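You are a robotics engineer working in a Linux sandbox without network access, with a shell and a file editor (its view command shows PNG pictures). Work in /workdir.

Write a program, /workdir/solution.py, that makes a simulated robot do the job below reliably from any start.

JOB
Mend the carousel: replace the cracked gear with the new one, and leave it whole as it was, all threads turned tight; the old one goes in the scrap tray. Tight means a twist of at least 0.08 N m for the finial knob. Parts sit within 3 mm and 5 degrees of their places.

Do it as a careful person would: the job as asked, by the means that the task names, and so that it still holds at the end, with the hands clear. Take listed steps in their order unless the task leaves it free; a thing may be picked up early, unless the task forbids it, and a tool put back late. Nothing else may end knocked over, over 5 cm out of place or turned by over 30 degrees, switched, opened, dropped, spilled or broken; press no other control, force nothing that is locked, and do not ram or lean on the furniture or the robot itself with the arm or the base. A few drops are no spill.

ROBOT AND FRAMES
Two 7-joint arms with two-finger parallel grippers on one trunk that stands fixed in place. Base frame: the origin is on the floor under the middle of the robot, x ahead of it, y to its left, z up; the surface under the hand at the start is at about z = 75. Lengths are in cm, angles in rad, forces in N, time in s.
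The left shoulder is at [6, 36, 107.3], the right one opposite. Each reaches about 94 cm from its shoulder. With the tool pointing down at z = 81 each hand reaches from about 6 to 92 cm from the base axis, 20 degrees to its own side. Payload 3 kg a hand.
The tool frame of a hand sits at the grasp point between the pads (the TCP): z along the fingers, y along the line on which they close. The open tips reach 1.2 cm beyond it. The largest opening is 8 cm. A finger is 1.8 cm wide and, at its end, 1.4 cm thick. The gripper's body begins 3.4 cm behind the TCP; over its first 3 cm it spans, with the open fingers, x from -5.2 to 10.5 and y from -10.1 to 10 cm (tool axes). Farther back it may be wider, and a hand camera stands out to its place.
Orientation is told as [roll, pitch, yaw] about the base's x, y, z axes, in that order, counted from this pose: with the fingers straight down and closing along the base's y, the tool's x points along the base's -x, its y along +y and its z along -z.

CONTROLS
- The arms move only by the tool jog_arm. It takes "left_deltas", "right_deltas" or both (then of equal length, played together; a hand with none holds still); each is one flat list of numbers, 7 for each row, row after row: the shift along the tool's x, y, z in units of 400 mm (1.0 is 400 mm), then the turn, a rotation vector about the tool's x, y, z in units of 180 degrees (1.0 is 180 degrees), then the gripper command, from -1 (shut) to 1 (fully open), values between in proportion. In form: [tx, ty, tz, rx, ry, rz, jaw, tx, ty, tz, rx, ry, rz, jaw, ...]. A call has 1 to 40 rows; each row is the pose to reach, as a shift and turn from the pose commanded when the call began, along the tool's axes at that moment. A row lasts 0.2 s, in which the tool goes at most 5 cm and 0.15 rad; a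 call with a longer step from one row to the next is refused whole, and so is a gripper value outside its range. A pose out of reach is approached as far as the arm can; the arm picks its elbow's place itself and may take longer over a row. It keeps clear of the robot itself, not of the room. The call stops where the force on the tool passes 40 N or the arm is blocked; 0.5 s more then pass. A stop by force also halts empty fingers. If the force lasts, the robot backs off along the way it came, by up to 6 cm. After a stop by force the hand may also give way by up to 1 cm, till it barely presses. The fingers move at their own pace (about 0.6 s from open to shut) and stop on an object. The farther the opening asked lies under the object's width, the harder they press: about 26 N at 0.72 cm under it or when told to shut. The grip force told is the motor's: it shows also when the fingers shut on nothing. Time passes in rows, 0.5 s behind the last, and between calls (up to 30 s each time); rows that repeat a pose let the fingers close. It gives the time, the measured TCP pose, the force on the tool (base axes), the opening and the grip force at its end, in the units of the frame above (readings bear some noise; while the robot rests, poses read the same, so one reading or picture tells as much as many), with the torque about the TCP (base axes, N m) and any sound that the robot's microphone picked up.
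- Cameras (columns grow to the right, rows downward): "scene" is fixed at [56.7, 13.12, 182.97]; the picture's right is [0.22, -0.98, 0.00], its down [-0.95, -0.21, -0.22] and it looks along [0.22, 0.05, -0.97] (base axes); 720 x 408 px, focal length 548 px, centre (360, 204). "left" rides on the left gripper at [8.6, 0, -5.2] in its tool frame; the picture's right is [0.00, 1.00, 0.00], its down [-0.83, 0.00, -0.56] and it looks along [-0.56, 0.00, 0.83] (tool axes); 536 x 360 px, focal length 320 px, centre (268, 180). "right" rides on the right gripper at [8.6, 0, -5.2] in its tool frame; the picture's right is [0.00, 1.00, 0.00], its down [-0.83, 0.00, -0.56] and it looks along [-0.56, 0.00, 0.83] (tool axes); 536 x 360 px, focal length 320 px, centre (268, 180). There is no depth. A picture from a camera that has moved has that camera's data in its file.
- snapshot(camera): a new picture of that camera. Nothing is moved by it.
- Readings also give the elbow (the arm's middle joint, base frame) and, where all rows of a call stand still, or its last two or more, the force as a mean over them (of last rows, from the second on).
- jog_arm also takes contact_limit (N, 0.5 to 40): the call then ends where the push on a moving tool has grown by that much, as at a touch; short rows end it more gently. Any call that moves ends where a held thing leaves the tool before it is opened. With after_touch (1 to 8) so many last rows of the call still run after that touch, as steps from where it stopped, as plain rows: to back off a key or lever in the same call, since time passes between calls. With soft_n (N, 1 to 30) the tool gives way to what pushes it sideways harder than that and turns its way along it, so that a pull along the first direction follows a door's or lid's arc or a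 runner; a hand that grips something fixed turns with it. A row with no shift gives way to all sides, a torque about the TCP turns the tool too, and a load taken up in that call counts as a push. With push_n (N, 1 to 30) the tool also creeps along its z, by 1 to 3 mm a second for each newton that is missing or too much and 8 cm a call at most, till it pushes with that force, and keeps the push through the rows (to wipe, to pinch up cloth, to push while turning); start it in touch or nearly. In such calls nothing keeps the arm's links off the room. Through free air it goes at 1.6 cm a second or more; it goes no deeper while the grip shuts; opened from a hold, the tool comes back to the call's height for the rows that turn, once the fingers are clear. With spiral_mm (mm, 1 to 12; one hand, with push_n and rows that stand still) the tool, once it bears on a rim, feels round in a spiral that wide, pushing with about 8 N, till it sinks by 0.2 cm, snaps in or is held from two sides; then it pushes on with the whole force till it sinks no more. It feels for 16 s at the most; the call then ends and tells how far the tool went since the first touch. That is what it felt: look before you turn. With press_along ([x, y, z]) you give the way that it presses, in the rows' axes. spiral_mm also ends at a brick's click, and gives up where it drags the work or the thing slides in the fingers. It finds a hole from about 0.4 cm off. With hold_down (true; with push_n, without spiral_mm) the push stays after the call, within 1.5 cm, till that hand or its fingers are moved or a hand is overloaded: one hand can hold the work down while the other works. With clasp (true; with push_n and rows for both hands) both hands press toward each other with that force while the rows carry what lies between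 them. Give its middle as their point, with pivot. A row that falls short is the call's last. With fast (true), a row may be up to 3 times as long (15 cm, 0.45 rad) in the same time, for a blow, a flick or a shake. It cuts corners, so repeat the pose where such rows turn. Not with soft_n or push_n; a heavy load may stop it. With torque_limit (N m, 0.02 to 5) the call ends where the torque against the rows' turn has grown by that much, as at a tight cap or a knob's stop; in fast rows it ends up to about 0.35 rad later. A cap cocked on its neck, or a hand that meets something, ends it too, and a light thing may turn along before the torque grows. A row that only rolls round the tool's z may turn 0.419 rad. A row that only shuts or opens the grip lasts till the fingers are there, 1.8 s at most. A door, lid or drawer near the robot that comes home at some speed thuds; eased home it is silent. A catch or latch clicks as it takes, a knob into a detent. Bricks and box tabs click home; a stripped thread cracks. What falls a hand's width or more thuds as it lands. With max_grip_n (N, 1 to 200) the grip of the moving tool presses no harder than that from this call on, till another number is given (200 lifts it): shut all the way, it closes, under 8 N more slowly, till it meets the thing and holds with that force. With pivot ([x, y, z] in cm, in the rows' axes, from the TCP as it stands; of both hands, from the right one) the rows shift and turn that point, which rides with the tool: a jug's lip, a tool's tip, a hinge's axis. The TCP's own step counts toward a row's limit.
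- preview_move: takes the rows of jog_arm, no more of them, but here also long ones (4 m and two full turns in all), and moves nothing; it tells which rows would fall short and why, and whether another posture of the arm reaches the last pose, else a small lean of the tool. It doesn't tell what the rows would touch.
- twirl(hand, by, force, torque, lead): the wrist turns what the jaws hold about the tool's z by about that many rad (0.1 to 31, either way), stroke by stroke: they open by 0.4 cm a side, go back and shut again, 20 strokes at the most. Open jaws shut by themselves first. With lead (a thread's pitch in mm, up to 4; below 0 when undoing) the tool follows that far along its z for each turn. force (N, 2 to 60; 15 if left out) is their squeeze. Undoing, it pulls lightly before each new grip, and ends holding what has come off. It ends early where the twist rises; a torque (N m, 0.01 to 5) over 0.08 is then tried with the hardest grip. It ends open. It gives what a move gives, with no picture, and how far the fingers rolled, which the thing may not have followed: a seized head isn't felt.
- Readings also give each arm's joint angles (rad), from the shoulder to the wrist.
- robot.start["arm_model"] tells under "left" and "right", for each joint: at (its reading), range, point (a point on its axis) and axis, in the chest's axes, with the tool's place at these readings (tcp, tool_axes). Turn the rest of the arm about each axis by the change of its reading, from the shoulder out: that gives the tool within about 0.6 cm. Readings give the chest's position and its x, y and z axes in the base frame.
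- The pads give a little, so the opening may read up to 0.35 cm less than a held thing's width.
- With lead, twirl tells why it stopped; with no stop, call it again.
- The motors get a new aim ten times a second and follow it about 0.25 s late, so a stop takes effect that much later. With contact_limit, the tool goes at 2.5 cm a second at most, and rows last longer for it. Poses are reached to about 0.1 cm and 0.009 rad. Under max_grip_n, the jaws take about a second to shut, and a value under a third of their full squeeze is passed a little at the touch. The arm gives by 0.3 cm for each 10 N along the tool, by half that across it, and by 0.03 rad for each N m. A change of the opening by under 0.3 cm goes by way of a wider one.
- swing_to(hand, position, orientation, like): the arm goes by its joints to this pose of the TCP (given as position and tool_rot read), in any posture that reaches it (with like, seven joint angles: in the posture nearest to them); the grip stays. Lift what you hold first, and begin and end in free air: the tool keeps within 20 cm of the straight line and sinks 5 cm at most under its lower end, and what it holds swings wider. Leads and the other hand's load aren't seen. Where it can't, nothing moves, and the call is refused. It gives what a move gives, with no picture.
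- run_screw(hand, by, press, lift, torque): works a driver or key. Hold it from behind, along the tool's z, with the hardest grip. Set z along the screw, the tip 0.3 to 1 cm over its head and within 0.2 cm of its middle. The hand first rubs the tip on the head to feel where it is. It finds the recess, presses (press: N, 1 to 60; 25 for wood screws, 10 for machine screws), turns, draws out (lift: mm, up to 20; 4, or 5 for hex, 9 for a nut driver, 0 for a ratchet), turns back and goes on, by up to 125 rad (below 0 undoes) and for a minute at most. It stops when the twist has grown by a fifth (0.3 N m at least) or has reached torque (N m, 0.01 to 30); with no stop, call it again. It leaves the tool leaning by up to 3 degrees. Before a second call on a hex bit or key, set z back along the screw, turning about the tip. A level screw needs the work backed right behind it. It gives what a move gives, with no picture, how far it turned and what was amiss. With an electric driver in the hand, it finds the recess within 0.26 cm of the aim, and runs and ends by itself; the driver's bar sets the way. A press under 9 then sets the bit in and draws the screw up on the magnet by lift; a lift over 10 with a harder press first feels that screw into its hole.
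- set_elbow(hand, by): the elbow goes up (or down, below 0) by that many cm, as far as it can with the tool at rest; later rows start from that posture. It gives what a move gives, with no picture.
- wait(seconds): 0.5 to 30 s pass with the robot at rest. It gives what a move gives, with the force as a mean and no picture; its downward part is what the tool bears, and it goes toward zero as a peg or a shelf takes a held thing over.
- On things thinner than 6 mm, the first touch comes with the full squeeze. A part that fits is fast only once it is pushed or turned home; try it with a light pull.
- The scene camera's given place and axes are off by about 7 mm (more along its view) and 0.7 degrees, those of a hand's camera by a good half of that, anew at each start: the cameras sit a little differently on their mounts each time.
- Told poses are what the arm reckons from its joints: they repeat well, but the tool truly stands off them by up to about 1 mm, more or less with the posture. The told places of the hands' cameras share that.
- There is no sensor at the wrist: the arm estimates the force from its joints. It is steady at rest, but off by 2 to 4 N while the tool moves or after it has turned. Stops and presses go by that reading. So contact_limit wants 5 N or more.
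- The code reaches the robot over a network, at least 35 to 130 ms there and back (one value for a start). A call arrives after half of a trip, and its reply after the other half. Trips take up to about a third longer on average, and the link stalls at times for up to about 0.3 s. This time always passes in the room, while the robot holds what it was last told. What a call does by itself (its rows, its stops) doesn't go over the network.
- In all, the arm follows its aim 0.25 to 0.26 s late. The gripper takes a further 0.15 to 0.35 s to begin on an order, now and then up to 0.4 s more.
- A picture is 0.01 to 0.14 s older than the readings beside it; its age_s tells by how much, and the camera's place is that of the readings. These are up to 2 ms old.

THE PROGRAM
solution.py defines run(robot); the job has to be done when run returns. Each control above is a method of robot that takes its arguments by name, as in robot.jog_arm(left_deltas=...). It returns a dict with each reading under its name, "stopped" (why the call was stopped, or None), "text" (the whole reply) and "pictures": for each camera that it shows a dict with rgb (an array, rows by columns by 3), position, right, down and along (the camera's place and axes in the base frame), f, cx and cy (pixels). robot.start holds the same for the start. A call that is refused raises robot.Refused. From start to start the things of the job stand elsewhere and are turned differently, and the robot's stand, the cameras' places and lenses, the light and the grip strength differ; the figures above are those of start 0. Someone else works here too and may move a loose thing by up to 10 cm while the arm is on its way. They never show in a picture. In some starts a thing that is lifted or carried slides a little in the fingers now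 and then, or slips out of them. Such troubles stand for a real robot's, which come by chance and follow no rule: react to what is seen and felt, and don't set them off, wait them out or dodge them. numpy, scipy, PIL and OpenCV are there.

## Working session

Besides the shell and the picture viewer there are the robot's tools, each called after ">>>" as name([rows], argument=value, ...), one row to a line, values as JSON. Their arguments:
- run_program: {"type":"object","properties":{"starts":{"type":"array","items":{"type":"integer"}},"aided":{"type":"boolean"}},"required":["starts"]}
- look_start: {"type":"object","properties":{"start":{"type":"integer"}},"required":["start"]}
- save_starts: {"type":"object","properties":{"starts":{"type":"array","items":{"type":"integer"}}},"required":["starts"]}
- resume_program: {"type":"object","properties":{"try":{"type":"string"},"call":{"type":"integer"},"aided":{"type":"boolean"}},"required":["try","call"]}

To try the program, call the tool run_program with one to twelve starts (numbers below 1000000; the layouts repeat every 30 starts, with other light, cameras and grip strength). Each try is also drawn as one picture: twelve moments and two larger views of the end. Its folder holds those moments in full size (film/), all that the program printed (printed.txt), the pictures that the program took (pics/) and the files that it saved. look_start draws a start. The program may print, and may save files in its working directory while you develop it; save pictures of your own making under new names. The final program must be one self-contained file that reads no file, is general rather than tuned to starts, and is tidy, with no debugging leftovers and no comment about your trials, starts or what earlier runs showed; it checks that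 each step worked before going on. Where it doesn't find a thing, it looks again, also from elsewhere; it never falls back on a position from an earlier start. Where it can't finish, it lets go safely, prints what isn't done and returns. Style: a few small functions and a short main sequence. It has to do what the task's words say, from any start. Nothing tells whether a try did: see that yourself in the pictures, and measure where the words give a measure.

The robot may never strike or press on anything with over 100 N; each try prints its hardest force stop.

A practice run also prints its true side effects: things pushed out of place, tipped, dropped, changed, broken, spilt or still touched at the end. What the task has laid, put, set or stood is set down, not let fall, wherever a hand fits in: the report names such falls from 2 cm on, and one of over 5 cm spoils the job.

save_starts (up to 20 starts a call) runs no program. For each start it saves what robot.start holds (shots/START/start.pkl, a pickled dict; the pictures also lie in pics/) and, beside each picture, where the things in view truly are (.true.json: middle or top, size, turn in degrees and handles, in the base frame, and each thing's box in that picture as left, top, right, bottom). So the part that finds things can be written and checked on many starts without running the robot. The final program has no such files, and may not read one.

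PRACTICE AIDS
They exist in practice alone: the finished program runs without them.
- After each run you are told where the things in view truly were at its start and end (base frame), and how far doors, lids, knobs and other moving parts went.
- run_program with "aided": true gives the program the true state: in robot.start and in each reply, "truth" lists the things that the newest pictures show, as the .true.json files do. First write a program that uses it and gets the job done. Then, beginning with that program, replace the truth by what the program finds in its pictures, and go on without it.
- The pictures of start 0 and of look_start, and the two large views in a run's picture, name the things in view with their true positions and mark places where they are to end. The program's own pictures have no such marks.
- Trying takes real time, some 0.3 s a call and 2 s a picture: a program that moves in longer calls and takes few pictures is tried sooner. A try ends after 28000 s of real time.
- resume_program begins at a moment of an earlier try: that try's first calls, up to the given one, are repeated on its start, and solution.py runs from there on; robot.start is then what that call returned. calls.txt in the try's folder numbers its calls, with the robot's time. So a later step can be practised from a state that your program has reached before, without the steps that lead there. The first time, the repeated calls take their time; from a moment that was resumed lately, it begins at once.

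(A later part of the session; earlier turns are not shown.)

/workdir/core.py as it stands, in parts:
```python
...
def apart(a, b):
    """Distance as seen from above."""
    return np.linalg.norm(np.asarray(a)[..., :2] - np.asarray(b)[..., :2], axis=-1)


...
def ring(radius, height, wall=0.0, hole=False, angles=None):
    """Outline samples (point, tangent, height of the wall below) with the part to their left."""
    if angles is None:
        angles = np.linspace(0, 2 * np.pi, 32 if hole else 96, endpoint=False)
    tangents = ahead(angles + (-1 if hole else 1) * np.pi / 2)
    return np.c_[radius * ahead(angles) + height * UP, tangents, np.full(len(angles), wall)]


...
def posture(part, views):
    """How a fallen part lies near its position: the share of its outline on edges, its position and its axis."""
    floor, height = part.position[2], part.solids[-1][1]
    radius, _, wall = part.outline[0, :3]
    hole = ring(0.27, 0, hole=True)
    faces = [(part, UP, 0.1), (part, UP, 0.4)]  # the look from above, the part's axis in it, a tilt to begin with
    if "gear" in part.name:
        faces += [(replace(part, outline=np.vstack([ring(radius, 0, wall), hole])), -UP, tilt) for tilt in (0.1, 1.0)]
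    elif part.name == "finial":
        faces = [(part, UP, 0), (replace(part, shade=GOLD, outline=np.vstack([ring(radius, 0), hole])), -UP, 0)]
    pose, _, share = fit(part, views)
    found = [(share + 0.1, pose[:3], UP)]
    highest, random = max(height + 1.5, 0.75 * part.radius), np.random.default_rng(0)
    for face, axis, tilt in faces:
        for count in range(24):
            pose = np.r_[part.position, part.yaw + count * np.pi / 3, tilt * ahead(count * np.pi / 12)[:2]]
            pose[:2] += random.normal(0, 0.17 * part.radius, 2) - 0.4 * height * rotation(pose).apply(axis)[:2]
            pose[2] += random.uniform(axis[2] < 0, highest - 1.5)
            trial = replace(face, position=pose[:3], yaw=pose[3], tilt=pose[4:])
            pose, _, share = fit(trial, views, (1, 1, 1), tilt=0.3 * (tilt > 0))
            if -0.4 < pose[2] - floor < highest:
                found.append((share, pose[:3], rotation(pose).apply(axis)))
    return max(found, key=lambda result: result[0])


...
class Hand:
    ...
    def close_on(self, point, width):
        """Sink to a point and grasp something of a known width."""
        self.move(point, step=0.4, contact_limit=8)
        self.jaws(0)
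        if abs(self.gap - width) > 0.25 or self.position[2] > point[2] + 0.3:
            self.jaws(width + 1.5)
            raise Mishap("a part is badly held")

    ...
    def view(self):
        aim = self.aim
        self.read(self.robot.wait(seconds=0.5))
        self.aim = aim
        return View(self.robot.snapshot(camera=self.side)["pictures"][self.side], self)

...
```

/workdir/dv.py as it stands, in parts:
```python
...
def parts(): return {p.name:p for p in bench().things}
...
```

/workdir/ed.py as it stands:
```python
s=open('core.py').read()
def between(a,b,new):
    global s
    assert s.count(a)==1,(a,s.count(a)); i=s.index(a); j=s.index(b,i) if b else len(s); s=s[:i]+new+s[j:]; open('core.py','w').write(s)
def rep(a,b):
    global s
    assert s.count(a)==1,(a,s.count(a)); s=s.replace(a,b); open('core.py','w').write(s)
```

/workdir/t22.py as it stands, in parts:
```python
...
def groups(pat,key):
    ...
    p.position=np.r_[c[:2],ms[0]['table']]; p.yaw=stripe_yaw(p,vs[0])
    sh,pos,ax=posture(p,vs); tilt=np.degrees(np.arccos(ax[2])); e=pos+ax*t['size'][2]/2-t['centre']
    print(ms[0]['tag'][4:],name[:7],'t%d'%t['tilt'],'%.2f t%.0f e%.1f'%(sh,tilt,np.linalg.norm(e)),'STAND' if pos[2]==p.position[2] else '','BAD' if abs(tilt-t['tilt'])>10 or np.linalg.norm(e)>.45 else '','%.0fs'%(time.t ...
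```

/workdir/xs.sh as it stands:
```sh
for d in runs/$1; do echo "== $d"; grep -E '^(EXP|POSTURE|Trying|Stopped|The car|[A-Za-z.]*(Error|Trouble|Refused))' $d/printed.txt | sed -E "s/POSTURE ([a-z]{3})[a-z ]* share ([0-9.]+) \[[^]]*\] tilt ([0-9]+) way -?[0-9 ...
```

>>> run_program(starts=[0,4,6,8,9,10,11,12,16,18,20,21], aided=true)

```text
start 0: the program ran to its end; ended at 914 s after 423 calls; force stops 0; side effects: none; picture: runs/037_start0/film.png
truly, at the start (base frame, cm): carousel base middle [75.5, 21.3, 82.2], turned -57.0 degrees; base lid middle [75.5, 21.3, 78.6], turned -57.0 degrees; car platform middle [75.5, 21.3, 82.8], turned -57.0 degrees; striped canopy middle [75.5, 21.3, 86.5], turned -57.0 degrees; new gear middle [70.8, 35.1, 75.9], turned -169.0 degrees; finial knob middle [75.5, 21.3, 89.8], turned -57.0 degrees; scrap tray top [81.7, -6.0, 75.4], turned -65.0 degrees; scrap tray middle [81.7, -6.0, 76.5], turned -65.0 degrees
truly, at the end (base frame, cm): carousel base middle [75.8, 21.3, 82.2], turned -51.0 degrees; green drive gear middle [85.5, 41.5, 77.3], turned -4.0 degrees; base lid middle [73.0, 61.4, 76.0], turned -18.0 degrees; car platform middle [84.0, 38.7, 78.1], turned -73.0 degrees; striped canopy middle [71.0, 47.4, 77.1], turned -29.0 degrees; new gear middle [70.8, 35.1, 75.9], turned -169.0 degrees; finial knob middle [71.6, 5.5, 76.1], turned -69.0 degrees; cracked gear middle [75.6, 18.6, 76.9], turned -51.0 degrees; scrap tray top [81.7, -6.0, 75.4], turned -65.0 degrees; leaflet middle [108.9, 39.0, 88.3], turned -83.0 degrees

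start 4: the program ran to its end; ended at 646 s after 324 calls; force stops 0; side effects: none; picture: runs/037_start4/film.png
truly, at the start (base frame, cm): carousel base middle [83.5, 19.8, 82.2], turned -138.0 degrees; base lid middle [83.5, 19.8, 78.6], turned -138.0 degrees; car platform middle [83.5, 19.8, 82.8], turned -138.0 degrees; striped canopy middle [83.5, 19.8, 86.5], turned -138.0 degrees; new gear middle [85.2, 37.2, 75.9], turned -119.0 degrees; finial knob middle [83.5, 19.8, 89.8], turned -138.0 degrees; scrap tray top [70.4, -6.0, 75.4], turned -118.0 degrees; scrap tray middle [70.4, -6.0, 76.5], turned -118.0 degrees
truly, at the end (base frame, cm): carousel base middle [83.1, 19.6, 82.2], turned -137.0 degrees; base lid middle [67.1, 17.4, 76.0], turned -142.0 degrees; car platform middle [74.1, 45.5, 78.1], turned -117.0 degrees; striped canopy middle [70.1, 31.5, 77.1], turned 144.0 degrees; new gear middle [83.5, 48.5, 75.9], turned -29.0 degrees; finial knob middle [64.5, 41.6, 76.1], turned -113.0 degrees; cracked gear middle [80.4, 19.7, 76.9], turned -136.0 degrees; scrap tray top [70.4, -6.0, 75.4], turned -118.0 degrees; leaflet middle [106.0, 40.2, 88.3], turned -94.0 degrees

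start 6: the program ran to its end; ended at 728 s after 341 calls; force stops 0; side effects: none; picture: runs/037_start6/film.png
truly, at the start (base frame, cm): carousel base middle [80.0, 13.8, 82.2], turned -66.0 degrees; base lid middle [80.0, 13.8, 78.6], turned -66.0 degrees; car platform middle [80.0, 13.8, 82.8], turned -66.0 degrees; striped canopy middle [80.0, 13.8, 86.5], turned -66.0 degrees; new gear middle [69.3, 30.0, 75.9], turned 167.0 degrees; finial knob middle [80.0, 13.8, 89.8], turned -66.0 degrees; scrap tray top [75.1, -12.2, 75.4], turned -115.0 degrees; scrap tray middle [75.1, -12.2, 76.5], turned -115.0 degrees
truly, at the end (base frame, cm): carousel base middle [80.3, 13.8, 82.2], turned -59.0 degrees; green drive gear middle [61.2, 3.2, 76.3], turned -10.0 degrees; base lid middle [72.0, 55.9, 76.0], turned -25.0 degrees; car platform middle [80.9, 31.9, 78.1], turned -87.0 degrees; striped canopy middle [70.0, 41.9, 77.1], turned -36.0 degrees; new gear middle [69.3, 30.0, 75.9], turned 167.0 degrees; finial knob middle [67.9, 1.9, 76.1], turned -95.0 degrees; cracked gear middle [79.6, 11.2, 76.9], turned -59.0 degrees; scrap tray top [75.1, -12.2, 75.4], turned -115.0 degrees; scrap tray middle [75.1, -12.2, 76.5], turned -115.0 degrees

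start 8: the program ran to its end; ended at 1206 s after 540 calls; force stops 0; side effects: none; picture: runs/037_start8/film.png
truly, at the start (base frame, cm): carousel base middle [75.4, 0.6, 82.2], turned -152.0 degrees; base lid middle [75.4, 0.6, 78.6], turned -152.0 degrees; car platform middle [75.4, 0.6, 82.8], turned -152.0 degrees; striped canopy middle [75.4, 0.6, 86.5], turned -152.0 degrees; new gear middle [77.0, 14.1, 75.9], turned 146.0 degrees; finial knob middle [75.4, 0.6, 89.8], turned -152.0 degrees; scrap tray top [74.8, -21.4, 75.4], turned -115.0 degrees; scrap tray middle [74.8, -21.4, 76.5], turned -115.0 degrees
truly, at the end (base frame, cm): carousel base middle [75.4, 0.4, 82.2], turned -146.0 degrees; green drive gear middle [79.1, 23.6, 76.3], turned -148.0 degrees; base lid middle [65.5, 48.6, 76.0], turned -107.0 degrees; car platform middle [73.1, 36.5, 78.1], turned -119.0 degrees; striped canopy middle [65.5, 22.3, 77.1], turned -72.0 degrees; new gear middle [65.2, -11.6, 75.9], turned -1.0 degrees; finial knob middle [66.6, 13.5, 76.1], turned -155.0 degrees; cracked gear middle [72.8, 0.9, 76.9], turned -146.0 degrees; scrap tray top [74.8, -21.4, 75.4], turned -115.0 degrees; scrap tray middle [74.8, -21.4, 76.5], turned -115.0 degrees; leaflet middle [97.3, 18.3, 88.3], turned -91.0 degrees

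start 9: the program ran to its end; ended at 676 s after 308 calls; force stops 0; side effects: none; picture: runs/037_start9/film.png
truly, at the start (base frame, cm): carousel base middle [68.8, 16.8, 82.2], turned -126.0 degrees; base lid middle [68.8, 16.8, 78.6], turned -126.0 degrees; car platform middle [68.8, 16.8, 82.8], turned -126.0 degrees; striped canopy middle [68.8, 16.8, 86.5], turned -126.0 degrees; new gear middle [74.4, -2.1, 75.9], turned 7.0 degrees; finial knob middle [68.8, 16.8, 89.8], turned -126.0 degrees; scrap tray top [79.3, -14.8, 75.4], turned -115.0 degrees; scrap tray middle [79.3, -14.8, 76.5], turned -115.0 degrees
truly, at the end (base frame, cm): carousel base middle [68.9, 16.9, 82.2], turned -120.0 degrees; green drive gear middle [81.1, 27.8, 76.3], turned -135.0 degrees; base lid middle [82.9, 38.4, 76.0], turned 171.0 degrees; car platform middle [72.4, 47.9, 78.1], turned -93.0 degrees; striped canopy middle [69.5, 34.0, 77.1], turned -91.0 degrees; new gear middle [74.4, -2.1, 75.9], turned 7.0 degrees; finial knob middle [66.5, -7.6, 76.1], turned -128.0 degrees; cracked gear middle [66.3, 16.2, 76.9], turned -120.0 degrees; scrap tray top [79.3, -14.8, 75.4], turned -115.0 degrees; scrap tray middle [79.3, -14.8, 76.5], turned -115.0 degrees; leaflet middle [98.8, 23.1, 88.3], turned -101.0 degrees; mug middle [110.5, -20.0, 79.7], turned -50.0 degrees

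start 10: the program ran to its end; ended at 743 s after 337 calls; force stops 0; side effects: none; picture: runs/037_start10/film.png
truly, at the start (base frame, cm): carousel base middle [77.0, 12.3, 82.2], turned -82.0 degrees; base lid middle [77.0, 12.3, 78.6], turned -82.0 degrees; car platform middle [77.0, 12.3, 82.8], turned -82.0 degrees; striped canopy middle [77.0, 12.3, 86.5], turned -82.0 degrees; new gear middle [76.2, 27.8, 75.9], turned 39.0 degrees; finial knob middle [77.0, 12.3, 89.8], turned -82.0 degrees; scrap tray top [75.5, -13.0, 75.4], turned -118.0 degrees; scrap tray middle [75.5, -13.0, 76.5], turned -118.0 degrees
truly, at the end (base frame, cm): carousel base middle [77.0, 12.2, 82.2], turned -82.0 degrees; green drive gear middle [85.2, 24.3, 76.3], turned 132.0 degrees; base lid middle [72.6, 52.7, 76.0], turned -49.0 degrees; car platform middle [84.8, 35.4, 78.1], turned -156.0 degrees; striped canopy middle [70.5, 38.7, 77.1], turned -61.0 degrees; new gear middle [76.2, 27.8, 75.9], turned 39.0 degrees; finial knob middle [71.9, 0.0, 76.1], turned -78.0 degrees; cracked gear middle [75.4, 10.1, 76.9], turned -82.0 degrees; scrap tray top [75.5, -13.0, 75.4], turned -118.0 degrees; leaflet middle [105.2, 32.1, 88.3], turned -72.0 degrees; scrap tray middle [75.5, -13.0, 76.5], turned -118.0 degrees

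start 11: the program ran to its end; ended at 855 s after 390 calls; force stops 0; side effects: none; picture: runs/037_start11/film.png
truly, at the start (base frame, cm): carousel base middle [71.6, 21.9, 82.2], turned -59.0 degrees; base lid middle [71.6, 21.9, 78.6], turned -59.0 degrees; car platform middle [71.6, 21.9, 82.8], turned -59.0 degrees; striped canopy middle [71.6, 21.9, 86.5], turned -59.0 degrees; new gear middle [67.9, 35.4, 75.9], turned 22.0 degrees; finial knob middle [71.6, 21.9, 89.8], turned -59.0 degrees; scrap tray top [73.2, -0.9, 75.4], turned -103.0 degrees
truly, at the end (base frame, cm): carousel base middle [71.9, 21.6, 82.2], turned -57.0 degrees; green drive gear middle [71.6, -17.0, 76.3], turned -72.0 degrees; base lid middle [82.1, 56.0, 76.0], turned -68.0 degrees; car platform middle [68.0, 61.0, 78.1], turned -23.0 degrees; striped canopy middle [71.1, 47.1, 77.1], turned -115.0 degrees; new gear middle [76.6, 38.6, 75.9], turned 82.0 degrees; finial knob middle [65.9, -15.0, 76.1], turned -78.0 degrees; cracked gear middle [71.3, 19.0, 76.9], turned -57.0 degrees; scrap tray top [73.2, -0.9, 75.4], turned -103.0 degrees; leaflet middle [95.0, 27.0, 88.3], turned -90.0 degrees; scrap tray middle [73.2, -0.9, 76.5], turned -103.0 degrees

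start 12: the program ran to its end; ended at 940 s after 444 calls; force stops 0; side effects: none; picture: runs/037_start12/film.png
truly, at the start (base frame, cm): carousel base middle [80.9, 28.7, 82.2], turned -67.0 degrees; base lid middle [80.9, 28.7, 78.6], turned -67.0 degrees; car platform middle [80.9, 28.7, 82.8], turned -67.0 degrees; striped canopy middle [80.9, 28.7, 86.5], turned -67.0 degrees; new gear middle [69.9, 15.9, 75.9], turned 174.0 degrees; finial knob middle [80.9, 28.7, 89.8], turned -67.0 degrees; scrap tray top [79.2, -5.8, 75.4], turned -64.0 degrees; scrap tray middle [79.2, -5.8, 76.5], turned -64.0 degrees
truly, at the end (base frame, cm): carousel base middle [81.1, 28.6, 82.2], turned -64.0 degrees; green drive gear middle [65.5, 32.1, 76.3], turned -71.0 degrees; base lid middle [82.5, 48.2, 76.0], turned -50.0 degrees; car platform middle [70.0, 56.1, 78.1], turned -41.0 degrees; striped canopy middle [69.9, 41.5, 77.1], turned -92.0 degrees; new gear middle [79.8, 60.6, 75.9], turned -105.0 degrees; finial knob middle [68.5, 5.5, 76.1], turned -76.0 degrees; cracked gear middle [80.2, 26.0, 76.9], turned -64.0 degrees; leaflet middle [104.6, 43.1, 88.3], turned -94.0 degrees

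start 16: the program ran to its end; ended at 1128 s after 552 calls; force stops 0; side effects: none; picture: runs/037_start16/film.png
truly, at the start (base frame, cm): carousel base middle [81.1, 23.4, 82.2], turned -67.0 degrees; base lid middle [81.1, 23.4, 78.6], turned -67.0 degrees; car platform middle [81.1, 23.4, 82.8], turned -67.0 degrees; striped canopy middle [81.1, 23.4, 86.5], turned -67.0 degrees; new gear middle [74.0, 34.4, 75.9], turned -85.0 degrees; finial knob middle [81.1, 23.4, 89.8], turned -67.0 degrees; scrap tray top [71.8, 3.0, 75.4], turned -64.0 degrees; scrap tray middle [71.8, 3.0, 76.5], turned -64.0 degrees
truly, at the end (base frame, cm): carousel base middle [75.6, 27.0, 82.2], turned -7.0 degrees; green drive gear middle [72.1, -13.5, 76.3], turned -145.0 degrees; car platform middle [65.5, 19.9, 78.1], turned -57.0 degrees; striped canopy middle [68.1, 45.0, 77.1], turned -48.0 degrees; finial knob middle [66.4, -13.0, 76.1], turned -80.0 degrees; scrap tray top [71.8, 3.0, 75.4], turned -64.0 degrees; scrap tray middle [71.8, 3.0, 76.5], turned -64.0 degrees

start 18: the program ran to its end; ended at 794 s after 374 calls; force stops 0; side effects: none; picture: runs/037_start18/film.png
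truly, at the start (base frame, cm): carousel base middle [70.1, 17.9, 82.2], turned -54.0 degrees; base lid middle [70.1, 17.9, 78.6], turned -54.0 degrees; car platform middle [70.1, 17.9, 82.8], turned -54.0 degrees; striped canopy middle [70.1, 17.9, 86.5], turned -54.0 degrees; new gear middle [83.1, 12.9, 75.9], turned -124.0 degrees; finial knob middle [70.1, 17.9, 89.8], turned -54.0 degrees; scrap tray top [78.3, -11.4, 75.4], turned -101.0 degrees; scrap tray middle [78.3, -11.4, 76.5], turned -101.0 degrees
truly, at the end (base frame, cm): carousel base middle [69.9, 18.1, 82.2], turned -38.0 degrees; green drive gear middle [78.0, 42.5, 76.3], turned -15.0 degrees; base lid middle [82.6, 27.4, 76.0], turned -59.0 degrees; car platform middle [70.0, 49.6, 78.1], turned -13.0 degrees; striped canopy middle [70.6, 35.0, 77.1], turned 49.0 degrees; new gear middle [79.4, 58.0, 75.9], turned -125.0 degrees; finial knob middle [73.8, 2.0, 76.1], turned 59.0 degrees; cracked gear middle [70.3, 15.5, 76.9], turned -38.0 degrees; scrap tray top [78.3, -11.4, 75.4], turned -101.0 degrees; leaflet middle [104.9, 39.4, 88.3], turned -83.0 degrees

start 20: the program ran to its end; ended at 870 s after 443 calls; force stops 0; side effects: none; picture: runs/037_start20/film.png
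truly, at the start (base frame, cm): carousel base middle [71.5, 17.0, 82.2], turned -67.0 degrees; base lid middle [71.5, 17.0, 78.6], turned -67.0 degrees; car platform middle [71.5, 17.0, 82.8], turned -67.0 degrees; striped canopy middle [71.5, 17.0, 86.5], turned -67.0 degrees; new gear middle [74.6, 34.7, 75.9], turned 174.0 degrees; finial knob middle [71.5, 17.0, 89.8], turned -67.0 degrees; scrap tray top [78.7, -7.4, 75.4], turned -61.0 degrees; scrap tray middle [78.7, -7.4, 76.5], turned -61.0 degrees
truly, at the end (base frame, cm): carousel base middle [71.3, 17.3, 82.2], turned -61.0 degrees; green drive gear middle [65.4, 31.1, 76.3], turned -60.0 degrees; base lid middle [65.6, 2.6, 76.0], turned -75.0 degrees; car platform middle [77.0, 52.6, 78.1], turned -32.0 degrees; striped canopy middle [65.9, 43.4, 77.1], turned -47.0 degrees; new gear middle [66.9, 66.3, 75.9], turned -137.0 degrees; finial knob middle [74.3, 6.2, 76.1], turned -156.0 degrees; cracked gear middle [70.6, 14.8, 76.9], turned -61.0 degrees; leaflet middle [94.7, 34.8, 88.3], turned -91.0 degrees

start 21: the program ran to its end; ended at 981 s after 416 calls; force stops 0; side effects: none; picture: runs/037_start21/film.png
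truly, at the start (base frame, cm): carousel base middle [74.2, 14.7, 82.2], turned -81.0 degrees; base lid middle [74.2, 14.7, 78.6], turned -81.0 degrees; car platform middle [74.2, 14.7, 82.8], turned -81.0 degrees; striped canopy middle [74.2, 14.7, 86.5], turned -81.0 degrees; new gear middle [68.9, 25.3, 75.9], turned 167.0 degrees; finial knob middle [74.2, 14.7, 89.8], turned -81.0 degrees; scrap tray top [70.6, -9.0, 75.4], turned 79.0 degrees; scrap tray middle [70.6, -9.0, 76.5], turned 79.0 degrees
truly, at the end (base frame, cm): carousel base middle [74.4, 14.6, 82.2], turned -76.0 degrees; green drive gear middle [87.4, 54.4, 76.3], turned -46.0 degrees; base lid middle [81.6, 46.5, 76.0], turned -121.0 degrees; car platform middle [68.0, 51.0, 78.1], turned -45.0 degrees; striped canopy middle [71.0, 37.1, 77.1], turned -58.0 degrees; new gear middle [70.7, 21.0, 75.9], turned 164.0 degrees; finial knob middle [67.5, 3.1, 76.1], turned -109.0 degrees; cracked gear middle [73.1, 12.3, 76.9], turned -76.0 degrees; scrap tray top [70.6, -9.0, 75.4], turned 79.0 degrees; scrap tray middle [70.6, -9.0, 76.5], turned 79.0 degrees; leaflet middle [99.1, 11.4, 88.3], turned -76.0 degrees
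```

```bash
cd /workdir; bash xs.sh '037_*'; grep -c 'out of reach' runs/037_*/printed.txt | tr '\n' ' ' | sed 's/runs.037_start//g; s/.printed.txt//g'
```

```text
== runs/037_start0
fin 0.99 180|180;fin 0.85 0|0;fixed finial t0;kind 1;pla 0.93 19|18;pla 1.08 0|0;fixed platform t0;gre 0.87 23|22;! fingers are empty;gre 0.87 23|22;! fingers are empty;gre 0.88 23|22;! fingers are empty;gre 0.86 23|22;! fingers are empty;gave up green gear;

== runs/037_start10
fin 1.00 180|180;fin 0.86 0|0;fixed finial t0;kind 1;pla 0.95 24|23;pla 1.09 0|0;fixed platform t0;gre 0.88 118|119;trouble the hand does not reach the fallen green gear;

== runs/037_start11
fin 0.97 180|180;fin 0.93 0|0;fixed finial t0;kind 0;can 0.99 17|17;can 1.09 0|0;fixed canopy t0;gre 0.95 0|0;gre 1.10 0|0;fixed green gear t0;new 1.10 0|0;fixed new gear t0;

== runs/037_start12
fin 1.00 180|180;fin 0.83 0|0;fixed finial t0;kind 0;can 0.98 17|18;! fingers are empty;can 0.98 17|17;mishap a part is badly held;can 0.98 17|17;can 1.10 0|0;gave up canopy;gre 0.92 1|0;gre 1.10 0|0;fixed green gear t0;new 1.10 0|0;fixed new gear t0;

== runs/037_start16
fin 0.95 180|180;fin 0.89 0|0;fixed finial t0;kind 1;pla 0.37 11|0;pla 0.94 1|0;! fingers are empty;pla 0.48 14|0;pla 0.93 0|0;pla 1.10 0|0;fixed platform t0;gre 0.98 176|180;gre 1.10 0|0;fixed green gear t0;

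== runs/037_start18
fin 1.00 180|180;! fingers are empty;fin 0.80 0|0;fixed finial t0;kind 0;can 0.97 11|11;can 1.10 0|0;fixed canopy t0;gre 0.91 0|0;gre 1.09 0|0;fixed green gear t0;new 1.10 0|0;fixed new gear t0;

== runs/037_start20
fin 0.99 180|180;! fingers are empty;fin 0.82 0|0;fixed finial t0;kind 0;can 0.97 17|17;mishap a part is badly held;can 0.98 17|17;mishap a part is badly held;can 0.97 17|17;can 1.09 0|0;gave up canopy;gre 0.94 1|0;gre 1.10 0|0;fixed green gear t0;new 1.10 0|0;fixed new gear t0;

== runs/037_start21
fin 1.00 180|180;fin 0.84 180|0;fin 0.99 180|180;fin 0.86 0|0;gave up finial;kind 2;lid 1.00 18|18;lid 1.10 0|0;fixed lid t0;no flip new gear;

== runs/037_start4
trouble the fingers are empty;kind 0;can 0.99 17|17;can 1.10 0|0;fixed canopy t0;gre 0.93 1|0;gre 1.09 0|0;fixed green gear t0;new 1.09 0|0;fixed new gear t0;

== runs/037_start6
fin 1.00 180|180;fin 0.83 0|0;fixed finial t0;kind 1;pla 0.95 22|21;pla 1.09 0|0;fixed platform t0;gre 1.10 0|0;fixed green gear t0;

== runs/037_start8
fin 1.00 180|180;fin 0.84 180|0;fin 1.00 180|180;fin 0.84 0|0;gave up finial;kind 0;can 0.98 17|17;can 1.08 0|0;fixed canopy t0;gre 0.91 1|0;gre 1.08 0|0;fixed green gear t0;new 0.98 125|125;new 1.10 0|0;fixed new gear t0;

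== runs/037_start9
fin 0.99 180|180;fin 0.83 0|0;fixed finial t0;kind 2;lid 1.00 21|20;lid 1.10 0|0;fixed lid t0;no flip new gear;

0:3 10:4 11:0 12:0 16:0 18:0 20:0 21:0 4:0 6:0 8:0 9:0 
```

```bash
cd /workdir && for s in 0 12 20; do echo == $s; grep -B4 -m1 -E 'mishap (a part|the fingers)' <(sed -n '/EXP kind/,$p' runs/037_start$s/printed.txt) | tr -s ' ' | sed 's/<stand_up[a-z<_]*//' | cut -c1-230; done; grep -oE '^#[0-9]+ |base true.*' runs/037_start16/printed.txt | tr -d '\n' | sed -E 's/(#[0-9]+ )*(#[0-9]+ base)/\n\2/g' | uniq -f1 | cut -c1-60
```

```text
== 0
#357 t758.9 l move<travel p[83.58 40.54 93.47] F[4.8 2. 3.2] gap 3.19 g0.1 q[-0. 0.9 -0. 1. 0. 1.2 -0.6] 
#358 t763.5 l move<close_on p[83.6 40.49 86.06] F[-1.2 0. 0. ] gap 3.19 g0.1 q[-0. 1. -0. 1.1 0. 1.1 -0.6] 
#359 t766.5 l move<close_on p[83.65 40.51 82.33] F[ 0.9 -0.4 0. ] gap 3.19 g0.1 q[-0. 1.1 -0. 1. 0. 1. -0.6] STOP stopped in row 12 (left hand): the force on the tool changed by as much as was asked 
#360 t767.9 l jaws<close_on p[83.66 40.49 82.34] F[ 0.7 -0.4 -0.3] gap 0.0 g20.5 q[-0. 1.1 -0. 1. 0. 1. -0.6] 
EXP mishap the fingers are empty
== 12
#231 t512.8 l move<close_on p[79.59 3.08 87.2 ] F[ 2. -0.1 0.4] gap 3.8 g0.0 q[ 0.4 1. 0.1 1.1 -0.7 1. -1.6] 
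#232 t516.6 l move<close_on p[79.7 3.09 81.13] F[-1. 1. 3.] gap 3.78 g0.0 q[ 0.4 1.1 0.1 1. -0.7 0.9 -1.5] 
#233 t518.0 l jaws<close_on p[79.71 3.16 81.25] F[-1.1 1.3 4.3] gap 2.45 g26.9 q[ 0.4 1.1 0.1 1. -0.7 0.9 -1.5] 
#234 t520.3 l move<level<carry<set_down p[79.68 3.18 89.37] F[-1.4 0. -0.5] gap 0.0 g20.9 q[ 0.4 1. 0.1 1.1 -0.7 1. -1.6] STOP stopped in row 9 (left hand): the held thing left the tool 
EXP mishap the fingers are empty
== 20
#212 t440.5 l move<close_on p[82.01 0.88 87.16] F[-0.5 -0.6 0.3] gap 3.81 g0.1 q[ 0.4 1.1 0.2 1. -0.7 0.8 -1.9] 
#213 t444.3 l move<close_on p[81.9 0.87 81.06] F[-1.8 -0.4 3.6] gap 3.81 g0.0 q[ 0.4 1.2 0.2 1. -0.7 0.8 -1.9] 
#214 t445.7 l jaws<close_on p[82. 0.86 81.18] F[-0.4 0. 4.3] gap 2.45 g24.8 q[ 0.4 1.2 0.2 1. -0.7 0.8 -1.9] 
#215 t447.5 l jaws<close_on p[82. 0.86 81.19] F[ 0.3 -0.7 -0.8] gap 3.84 g0.0 q[ 0.4 1.2 0.2 1. -0.7 0.8 -1.9] 
EXP mishap a part is badly held

#5 base true [81.1, 23.4] foot 75.0 y-67 t0
#107 base true [81.1, 23.5] foot 75.0 y-66 t0
#236 base true [75.7, 26.7] foot 75.0 y-7 t0
#322 base true [75.7, 26.9] foot 75.0 y-7 t0
#476 base true [75.6, 27.0] foot 75.0 y-7 t0
```

```bash
cd /workdir && sed -n '/^#21[89] /,/^#236 /p' runs/037_start16/printed.txt | tr -s ' ' | sed 's/ q\[[^]]*\]//' | cut -c1-170; cat > e34.py <<'EOF'
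from ed import *
rep("self.position[2] > point[2] + 0.3:","self.position[2] > point[2] + 0.5:")
rep("outline=np.vstack([ring(radius, 0), hole]))","outline=np.vstack([ring(radius, 0)[::3], hole]))")
EOF
python e34.py; sed -i 's/np.arccos(ax\[2\])/np.arccos(np.clip(ax[2],-1,1))/' t22.py; cat > t26.py <<'EOF'
from t22 import *
import builtins
res={}
def pick(*a,**k):
    if 'key' in k:
        f=a[0]; res['r']=(f[0][0],builtins.max([r[0] for r in f[1:] if r[2][2]>0]+[0]),builtins.max([r[0] for r in f[1:] if r[2][2]<0]+[0]))
    return builtins.max(*a,**k)
core.max=pick
rng=np.random.default_rng(0); out={0:[],180:[]}
for ms,name,t in groups(sys.argv[1],'circle<(_drop|examine)'):
    if name!='finial' or apart(t['centre'],ms[0]['pos'])>6: continue
    vs=[view(o) for o in ms]; p=parts()[name]; c=np.array(t['centre'])+np.r_[rng.normal(0,.25,2),0]
    p.position=np.r_[c[:2],ms[0]['table']]; posture(p,vs); out[t['tilt']].append(res['r']+(len(vs),))
for k,v in out.items():
    v=np.array(v); print(k,len(v),'min',v.min(0),'max',v.max(0),'margin',np.sort(v[:,2]-v[:,:2].max(1))[[0,1,2,-3,-2,-1]])
EOF
OMP_NUM_THREADS=1 python t26.py '03[4567]_*'
```

```text
#218 t505.5 l move<travel<view_from<look p[77.79 21.2 93.59] F[-0.7 0.5 -1.4] gap 7.98 g0.1 
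#220 snap view<view_from<look<confirm platform true [81.1, 23.5] foot 79.7 y-66 t0 | base true [81.1, 23.5] foot 75.0 y-66 t0
 sight platform [[81.0, 23.5]] max 0.96
 fit platform [81.04 23.54 79.73] d [0.04 0.04 0. ] ang [0. 0. 0.] share 1.00 err [-0.06 0.04]
 fit axle [81.04 23.53 75.03] d [-0. -0.01 0. ] ang [0. 0. 0.] share 1.00 err [-0.06 0.03]
#221 t508.5 l move<travel<grasp<take p[80.88 23.41 93.59] F[-0.8 -0.3 -0.7] gap 3.84 g0.1 
#222 t510.0 l move<grasp<take<handle p[80.94 23.47 87.42] F[ 0.5 -0.5 -1.4] gap 3.84 g0.1 
#224 snap view<grasp<take<handle platform true [81.1, 23.5] foot 79.7 y-66 t0 | base true [81.1, 23.5] foot 75.0 y-66 t0
 fit platform [81.04 23.54 79.73] d [-0. 0.01 0. ] ang [-0. 0. 0.] share 1.00 err [-0.06 0.04]
#225 t514.0 l move<close_on<grasp<take p[80.93 23.4 84.19] F[-1.3 1.2 0.3] gap 3.84 g0.0 
#226 t515.4 l jaws<close_on<grasp<take p[80.92 23.4 84.17] F[-1.2 1.1 -0.2] gap 2.36 g39.4 
#227 t517.9 l move<level<carry<_onto p[80.92 23.47 95.51] F[ 0.5 0.3 -3.6] gap 2.28 g39.0 
#228 t520.0 l move<travel<carry<_onto p[65.32 20.03 95.56] F[1.6 1.2 1.1] gap 2.28 g39.0 
#229 t521.9 l move<_onto<<lambda><handle p[80.75 31.83 95.48] F[-1.8 -1.3 -0.5] gap 2.28 g39.6 
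#230 t523.2 l move<level<_onto<<lambda> p[80.86 31.9 95.51] F[-0.5 1.1 1.6] gap 2.28 g39.3 STOP stopped in row 2 (left hand): the force on the tool changed by as much as 
#231 t524.6 l jaws<_lost<_onto<<lambda> p[80.86 31.94 95.5 ] F[0. 1.1 0.5] gap 3.8 g0.1 
#232 t525.9 l move<level<_lost<_onto p[80.85 31.94 98.95] F[1.5 1.1 0.6] gap 3.8 g0.0 
#233 t526.9 l move<_lost<_onto<<lambda> p[80.86 31.92 98.96] F[1.3 1.6 0.9] gap 3.8 g0.1 
#234 t528.7 l move<travel<view_from<look p[77.88 29.35 93.47] F[0.1 1.3 0.6] gap 8.02 g0.0 
#236 snap view<view_from<look<confirm platform true [75.7, 26.7] foot 79.7 y-51 t0 | base true [75.7, 26.7] foot 75.0 y-7 t0
0 35 min [0.36 0.65 0.5  4.  ] max [0.95 0.85 0.73 4.  ] margin [-0.43 -0.32 -0.29 -0.12 -0.12 -0.11]
180 101 min [0.42 0.7  0.96 4.  ] max [0.6  0.86 1.   4.  ] margin [0.11 0.11 0.12 0.29 0.29 0.3 ]
```

```bash
cd /workdir && cp core.py core_v4.py && cat core.py dev.py > solution.py; python -c "import solution"; ls runs | grep -E '^03[0-3]' | tr '\n' ' '
```

```text
030_start1 031_start1 031_start10 031_start11 031_start13 031_start16 031_start17 031_start18 031_start20 031_start4 031_start6 031_start7 031_start9 032_start1 032_start13 032_start15 032_start19 032_start2 032_start21 032_start22 032_start24 032_start25 032_start3 032_start7 032_start8 033_start1 033_start13 033_start15 033_start19 033_start2 033_start21 033_start22 033_start24 033_start25 033_start3 033_start7 033_start8 
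```

>>> run_program(starts=[1,2,3,5,7,13,15,19,24,26,28,29], aided=true)

```text
start 1: the program ran to its end; ended at 813 s after 434 calls; force stops 0; side effects: none; picture: runs/038_start1/film.png
truly, at the start (base frame, cm): carousel base middle [84.8, 22.1, 82.2], turned -122.0 degrees; base lid middle [84.8, 22.1, 78.6], turned -122.0 degrees; car platform middle [84.8, 22.1, 82.8], turned -122.0 degrees; striped canopy middle [84.8, 22.1, 86.5], turned -122.0 degrees; new gear middle [71.6, 44.0, 75.9], turned -139.0 degrees; finial knob middle [84.8, 22.1, 89.8], turned -122.0 degrees; scrap tray top [80.1, -1.4, 75.4], turned -72.0 degrees
truly, at the end (base frame, cm): carousel base middle [84.7, 22.1, 82.2], turned -122.0 degrees; base lid middle [84.7, 22.1, 78.6], turned -121.0 degrees; car platform middle [84.7, 22.1, 82.8], turned -122.0 degrees; striped canopy middle [84.7, 22.1, 86.5], turned -122.0 degrees; finial knob middle [84.7, 22.1, 89.8], turned -136.0 degrees; cracked gear middle [80.1, -1.4, 76.3], turned -161.0 degrees; scrap tray top [80.1, -1.4, 75.4], turned -72.0 degrees

start 2: the program ran to its end; ended at 909 s after 436 calls; force stops 0; side effects: none; picture: runs/038_start2/film.png
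truly, at the start (base frame, cm): carousel base middle [69.0, 5.4, 82.2], turned -135.0 degrees; base lid middle [69.0, 5.4, 78.6], turned -135.0 degrees; car platform middle [69.0, 5.4, 82.8], turned -135.0 degrees; striped canopy middle [69.0, 5.4, 86.5], turned -135.0 degrees; new gear middle [81.1, 4.2, 75.9], turned -137.0 degrees; finial knob middle [69.0, 5.4, 89.8], turned -135.0 degrees; scrap tray top [73.8, -14.6, 75.4], turned -82.0 degrees; leaflet middle [97.3, 21.9, 88.3], turned -92.0 degrees; scrap tray middle [73.8, -14.6, 76.5], turned -82.0 degrees
truly, at the end (base frame, cm): carousel base middle [68.9, 5.2, 82.2], turned -134.0 degrees; base lid middle [69.0, 5.2, 78.6], turned -136.0 degrees; car platform middle [69.0, 5.2, 82.8], turned -137.0 degrees; striped canopy middle [69.0, 5.3, 86.5], turned -136.0 degrees; finial knob middle [68.9, 5.2, 89.8], turned 127.0 degrees; cracked gear middle [73.5, -14.6, 76.3], turned -173.0 degrees; scrap tray top [73.8, -14.6, 75.4], turned -82.0 degrees

start 3: the program ran to its end; ended at 848 s after 436 calls; force stops 0; side effects: none; picture: runs/038_start3/film.png
truly, at the start (base frame, cm): carousel base middle [78.9, 9.5, 82.2], turned -71.0 degrees; base lid middle [78.9, 9.5, 78.6], turned -71.0 degrees; car platform middle [78.9, 9.5, 82.8], turned -71.0 degrees; striped canopy middle [78.9, 9.5, 86.5], turned -71.0 degrees; new gear middle [84.3, 31.1, 75.9], turned -112.0 degrees; finial knob middle [78.9, 9.5, 89.8], turned -71.0 degrees; scrap tray top [85.7, -20.1, 75.4], turned -55.0 degrees
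truly, at the end (base frame, cm): carousel base middle [78.8, 9.5, 82.2], turned -69.0 degrees; base lid middle [78.9, 9.4, 78.6], turned -71.0 degrees; car platform middle [78.8, 9.4, 82.8], turned -71.0 degrees; striped canopy middle [78.8, 9.4, 86.5], turned -74.0 degrees; finial knob middle [78.8, 9.5, 89.8], turned -77.0 degrees; cracked gear middle [85.4, -20.5, 76.3], turned -121.0 degrees; scrap tray top [85.7, -20.1, 75.4], turned -55.0 degrees

start 5: the program ran to its end; ended at 857 s after 433 calls; force stops 0; side effects: none; picture: runs/038_start5/film.png
truly, at the start (base frame, cm): carousel base middle [78.7, 18.8, 82.2], turned -96.0 degrees; base lid middle [78.7, 18.8, 78.6], turned -96.0 degrees; car platform middle [78.7, 18.8, 82.8], turned -96.0 degrees; striped canopy middle [78.7, 18.8, 86.5], turned -96.0 degrees; new gear middle [73.1, 31.7, 75.9], turned 76.0 degrees; finial knob middle [78.7, 18.8, 89.8], turned -96.0 degrees; scrap tray top [84.5, -1.7, 75.4], turned -73.0 degrees
truly, at the end (base frame, cm): carousel base middle [78.7, 18.7, 82.2], turned -101.0 degrees; base lid middle [78.7, 18.8, 78.6], turned -97.0 degrees; car platform middle [78.7, 18.8, 82.8], turned -98.0 degrees; striped canopy middle [78.7, 18.8, 86.5], turned -96.0 degrees; finial knob middle [78.7, 18.7, 89.8], turned -119.0 degrees; cracked gear middle [84.5, -1.8, 76.3], turned 162.0 degrees; scrap tray top [84.5, -1.7, 75.4], turned -73.0 degrees

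start 7: the program ran to its end; ended at 853 s after 427 calls; force stops 0; side effects: none; picture: runs/038_start7/film.png
truly, at the start (base frame, cm): carousel base middle [74.7, 20.0, 82.2], turned -97.0 degrees; base lid middle [74.7, 20.0, 78.6], turned -97.0 degrees; car platform middle [74.7, 20.0, 82.8], turned -97.0 degrees; striped canopy middle [74.7, 20.0, 86.5], turned -97.0 degrees; new gear middle [72.7, -1.1, 75.9], turned -72.0 degrees; finial knob middle [74.7, 20.0, 89.8], turned -97.0 degrees; scrap tray top [83.0, 2.0, 75.4], turned 177.0 degrees
truly, at the end (base frame, cm): carousel base middle [74.6, 20.0, 82.2], turned -96.0 degrees; base lid middle [74.6, 20.0, 78.6], turned -97.0 degrees; car platform middle [74.6, 20.0, 82.8], turned -97.0 degrees; striped canopy middle [74.6, 20.0, 86.5], turned -97.0 degrees; finial knob middle [74.6, 20.0, 89.8], turned -104.0 degrees; cracked gear middle [82.8, 2.0, 76.3], turned -161.0 degrees; scrap tray top [83.0, 2.0, 75.4], turned 177.0 degrees

start 13: the program ran to its end; ended at 436 s after 215 calls; force stops 0; side effects: none; picture: runs/038_start13/film.png
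truly, at the start (base frame, cm): carousel base middle [80.9, 10.0, 82.2], turned -101.0 degrees; base lid middle [80.9, 10.0, 78.6], turned -101.0 degrees; car platform middle [80.9, 10.0, 82.8], turned -101.0 degrees; striped canopy middle [80.9, 10.0, 86.5], turned -101.0 degrees; new gear middle [84.0, 23.1, 75.9], turned 90.0 degrees; finial knob middle [80.9, 10.0, 89.8], turned -101.0 degrees; scrap tray top [83.6, -13.1, 75.4], turned -98.0 degrees
truly, at the end (base frame, cm): carousel base middle [80.2, 10.0, 82.2], turned -98.0 degrees; green drive gear middle [86.0, 32.5, 76.3], turned -73.0 degrees; base lid middle [76.0, 55.6, 76.0], turned -63.0 degrees; car platform middle [84.5, 43.1, 78.1], turned -74.0 degrees; striped canopy middle [75.6, 31.5, 77.1], turned -83.0 degrees; new gear middle [84.0, 23.1, 75.9], turned 90.0 degrees; finial knob middle [75.5, 46.0, 76.1], turned -56.0 degrees; cracked gear middle [78.0, 8.4, 76.9], turned -98.0 degrees; scrap tray top [83.6, -13.1, 75.4], turned -98.0 degrees

start 15: the program ran to its end; ended at 897 s after 443 calls; force stops 0; side effects: none; picture: runs/038_start15/film.png
truly, at the start (base frame, cm): carousel base middle [77.6, 28.7, 82.2], turned -20.0 degrees; base lid middle [77.6, 28.7, 78.6], turned -20.0 degrees; car platform middle [77.6, 28.7, 82.8], turned -20.0 degrees; striped canopy middle [77.6, 28.7, 86.5], turned -20.0 degrees; new gear middle [78.2, 46.5, 75.9], turned -143.0 degrees; finial knob middle [77.6, 28.7, 89.8], turned -20.0 degrees; scrap tray top [83.8, 5.5, 75.4], turned -100.0 degrees; scrap tray middle [83.8, 5.5, 76.5], turned -100.0 degrees
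truly, at the end (base frame, cm): carousel base middle [77.6, 28.7, 82.2], turned -21.0 degrees; base lid middle [77.6, 28.7, 78.6], turned -24.0 degrees; car platform middle [77.6, 28.7, 82.8], turned -22.0 degrees; striped canopy middle [77.6, 28.7, 86.5], turned -21.0 degrees; finial knob middle [77.6, 28.7, 89.8], turned -56.0 degrees; cracked gear middle [83.9, 5.5, 76.3], turned -64.0 degrees; scrap tray top [83.8, 5.5, 75.4], turned -100.0 degrees

start 19: the program ran to its end; ended at 908 s after 467 calls; force stops 0; side effects: none; picture: runs/038_start19/film.png
truly, at the start (base frame, cm): carousel base middle [79.5, 7.9, 82.2], turned -109.0 degrees; base lid middle [79.5, 7.9, 78.6], turned -109.0 degrees; car platform middle [79.5, 7.9, 82.8], turned -109.0 degrees; striped canopy middle [79.5, 7.9, 86.5], turned -109.0 degrees; new gear middle [87.0, -7.7, 75.9], turned -175.0 degrees; finial knob middle [79.5, 7.9, 89.8], turned -109.0 degrees; scrap tray top [70.7, -13.5, 75.4], turned -78.0 degrees; scrap tray middle [70.7, -13.5, 76.5], turned -78.0 degrees
truly, at the end (base frame, cm): carousel base middle [79.5, 7.9, 82.2], turned -110.0 degrees; base lid middle [79.4, 8.0, 78.6], turned -107.0 degrees; car platform middle [79.5, 8.0, 82.8], turned -108.0 degrees; striped canopy middle [79.5, 8.0, 86.5], turned -108.0 degrees; finial knob middle [79.5, 7.9, 89.8], turned -117.0 degrees; cracked gear middle [70.4, -13.6, 76.3], turned -170.0 degrees; scrap tray top [70.7, -13.5, 75.4], turned -78.0 degrees

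start 24: the program ran to its end; ended at 889 s after 452 calls; force stops 0; side effects: none; picture: runs/038_start24/film.png
truly, at the start (base frame, cm): carousel base middle [81.0, 11.3, 82.2], turned -129.0 degrees; base lid middle [81.0, 11.3, 78.6], turned -129.0 degrees; car platform middle [81.0, 11.3, 82.8], turned -129.0 degrees; striped canopy middle [81.0, 11.3, 86.5], turned -129.0 degrees; new gear middle [71.0, 29.4, 75.9], turned 144.0 degrees; finial knob middle [81.0, 11.3, 89.8], turned -129.0 degrees; scrap tray top [78.0, -20.3, 75.4], turned -76.0 degrees; scrap tray middle [78.0, -20.3, 76.5], turned -76.0 degrees
truly, at the end (base frame, cm): carousel base middle [81.0, 11.3, 82.2], turned -130.0 degrees; base lid middle [81.0, 11.3, 78.6], turned -127.0 degrees; car platform middle [81.0, 11.3, 82.8], turned -128.0 degrees; striped canopy middle [81.0, 11.3, 86.5], turned -128.0 degrees; finial knob middle [81.0, 11.3, 89.8], turned -141.0 degrees; cracked gear middle [78.5, -20.4, 76.3], turned 150.0 degrees; scrap tray top [78.0, -20.3, 75.4], turned -76.0 degrees

start 26: the program ran to its end; ended at 866 s after 452 calls; force stops 0; side effects: none; picture: runs/038_start26/film.png
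truly, at the start (base frame, cm): carousel base middle [79.1, 10.1, 82.2], turned -57.0 degrees; base lid middle [79.1, 10.1, 78.6], turned -57.0 degrees; car platform middle [79.1, 10.1, 82.8], turned -57.0 degrees; striped canopy middle [79.1, 10.1, 86.5], turned -57.0 degrees; new gear middle [64.5, 18.6, 75.9], turned 170.0 degrees; finial knob middle [79.1, 10.1, 89.8], turned -57.0 degrees; scrap tray top [81.8, -8.5, 75.4], turned -58.0 degrees
truly, at the end (base frame, cm): carousel base middle [79.1, 10.1, 82.2], turned -57.0 degrees; base lid middle [79.1, 10.2, 78.6], turned -59.0 degrees; car platform middle [79.1, 10.1, 82.8], turned -57.0 degrees; striped canopy middle [79.1, 10.1, 86.5], turned -59.0 degrees; finial knob middle [79.1, 10.1, 89.8], turned -65.0 degrees; cracked gear middle [81.6, -8.5, 76.3], turned -116.0 degrees; scrap tray top [81.8, -8.5, 75.4], turned -58.0 degrees

start 28: the program ran to its end; ended at 869 s after 435 calls; force stops 0; side effects: none; picture: runs/038_start28/film.png
truly, at the start (base frame, cm): carousel base middle [71.7, 12.5, 82.2], turned -88.0 degrees; base lid middle [71.7, 12.5, 78.6], turned -88.0 degrees; car platform middle [71.7, 12.5, 82.8], turned -88.0 degrees; striped canopy middle [71.7, 12.5, 86.5], turned -88.0 degrees; new gear middle [89.2, 16.7, 75.9], turned 179.0 degrees; finial knob middle [71.7, 12.5, 89.8], turned -88.0 degrees; scrap tray top [73.2, -14.1, 75.4], turned -73.0 degrees; scrap tray middle [73.2, -14.1, 76.5], turned -73.0 degrees
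truly, at the end (base frame, cm): carousel base middle [71.8, 12.4, 82.2], turned -88.0 degrees; base lid middle [71.9, 12.3, 78.6], turned -86.0 degrees; car platform middle [71.8, 12.4, 82.8], turned -86.0 degrees; striped canopy middle [71.8, 12.4, 86.5], turned -86.0 degrees; finial knob middle [71.8, 12.4, 89.8], turned -99.0 degrees; cracked gear middle [73.5, -14.0, 76.3], turned -81.0 degrees; scrap tray top [73.2, -14.1, 75.4], turned -73.0 degrees

start 29: the program ran to its end; ended at 857 s after 439 calls; force stops 0; side effects: none; picture: runs/038_start29/film.png
truly, at the start (base frame, cm): carousel base middle [76.3, 10.9, 82.2], turned -40.0 degrees; base lid middle [76.3, 10.9, 78.6], turned -40.0 degrees; car platform middle [76.3, 10.9, 82.8], turned -40.0 degrees; striped canopy middle [76.3, 10.9, 86.5], turned -40.0 degrees; new gear middle [62.9, 20.9, 75.9], turned -51.0 degrees; finial knob middle [76.3, 10.9, 89.8], turned -40.0 degrees; scrap tray top [73.7, -12.1, 75.4], turned -128.0 degrees; scrap tray middle [73.7, -12.1, 76.5], turned -128.0 degrees
truly, at the end (base frame, cm): carousel base middle [76.4, 10.9, 82.2], turned -40.0 degrees; base lid middle [76.4, 10.9, 78.6], turned -39.0 degrees; car platform middle [76.4, 10.9, 82.8], turned -40.0 degrees; striped canopy middle [76.4, 10.9, 86.5], turned -38.0 degrees; finial knob middle [76.4, 10.9, 89.8], turned -44.0 degrees; cracked gear middle [73.4, -11.9, 76.3], turned -80.0 degrees; scrap tray top [73.7, -12.1, 75.4], turned -128.0 degrees
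```

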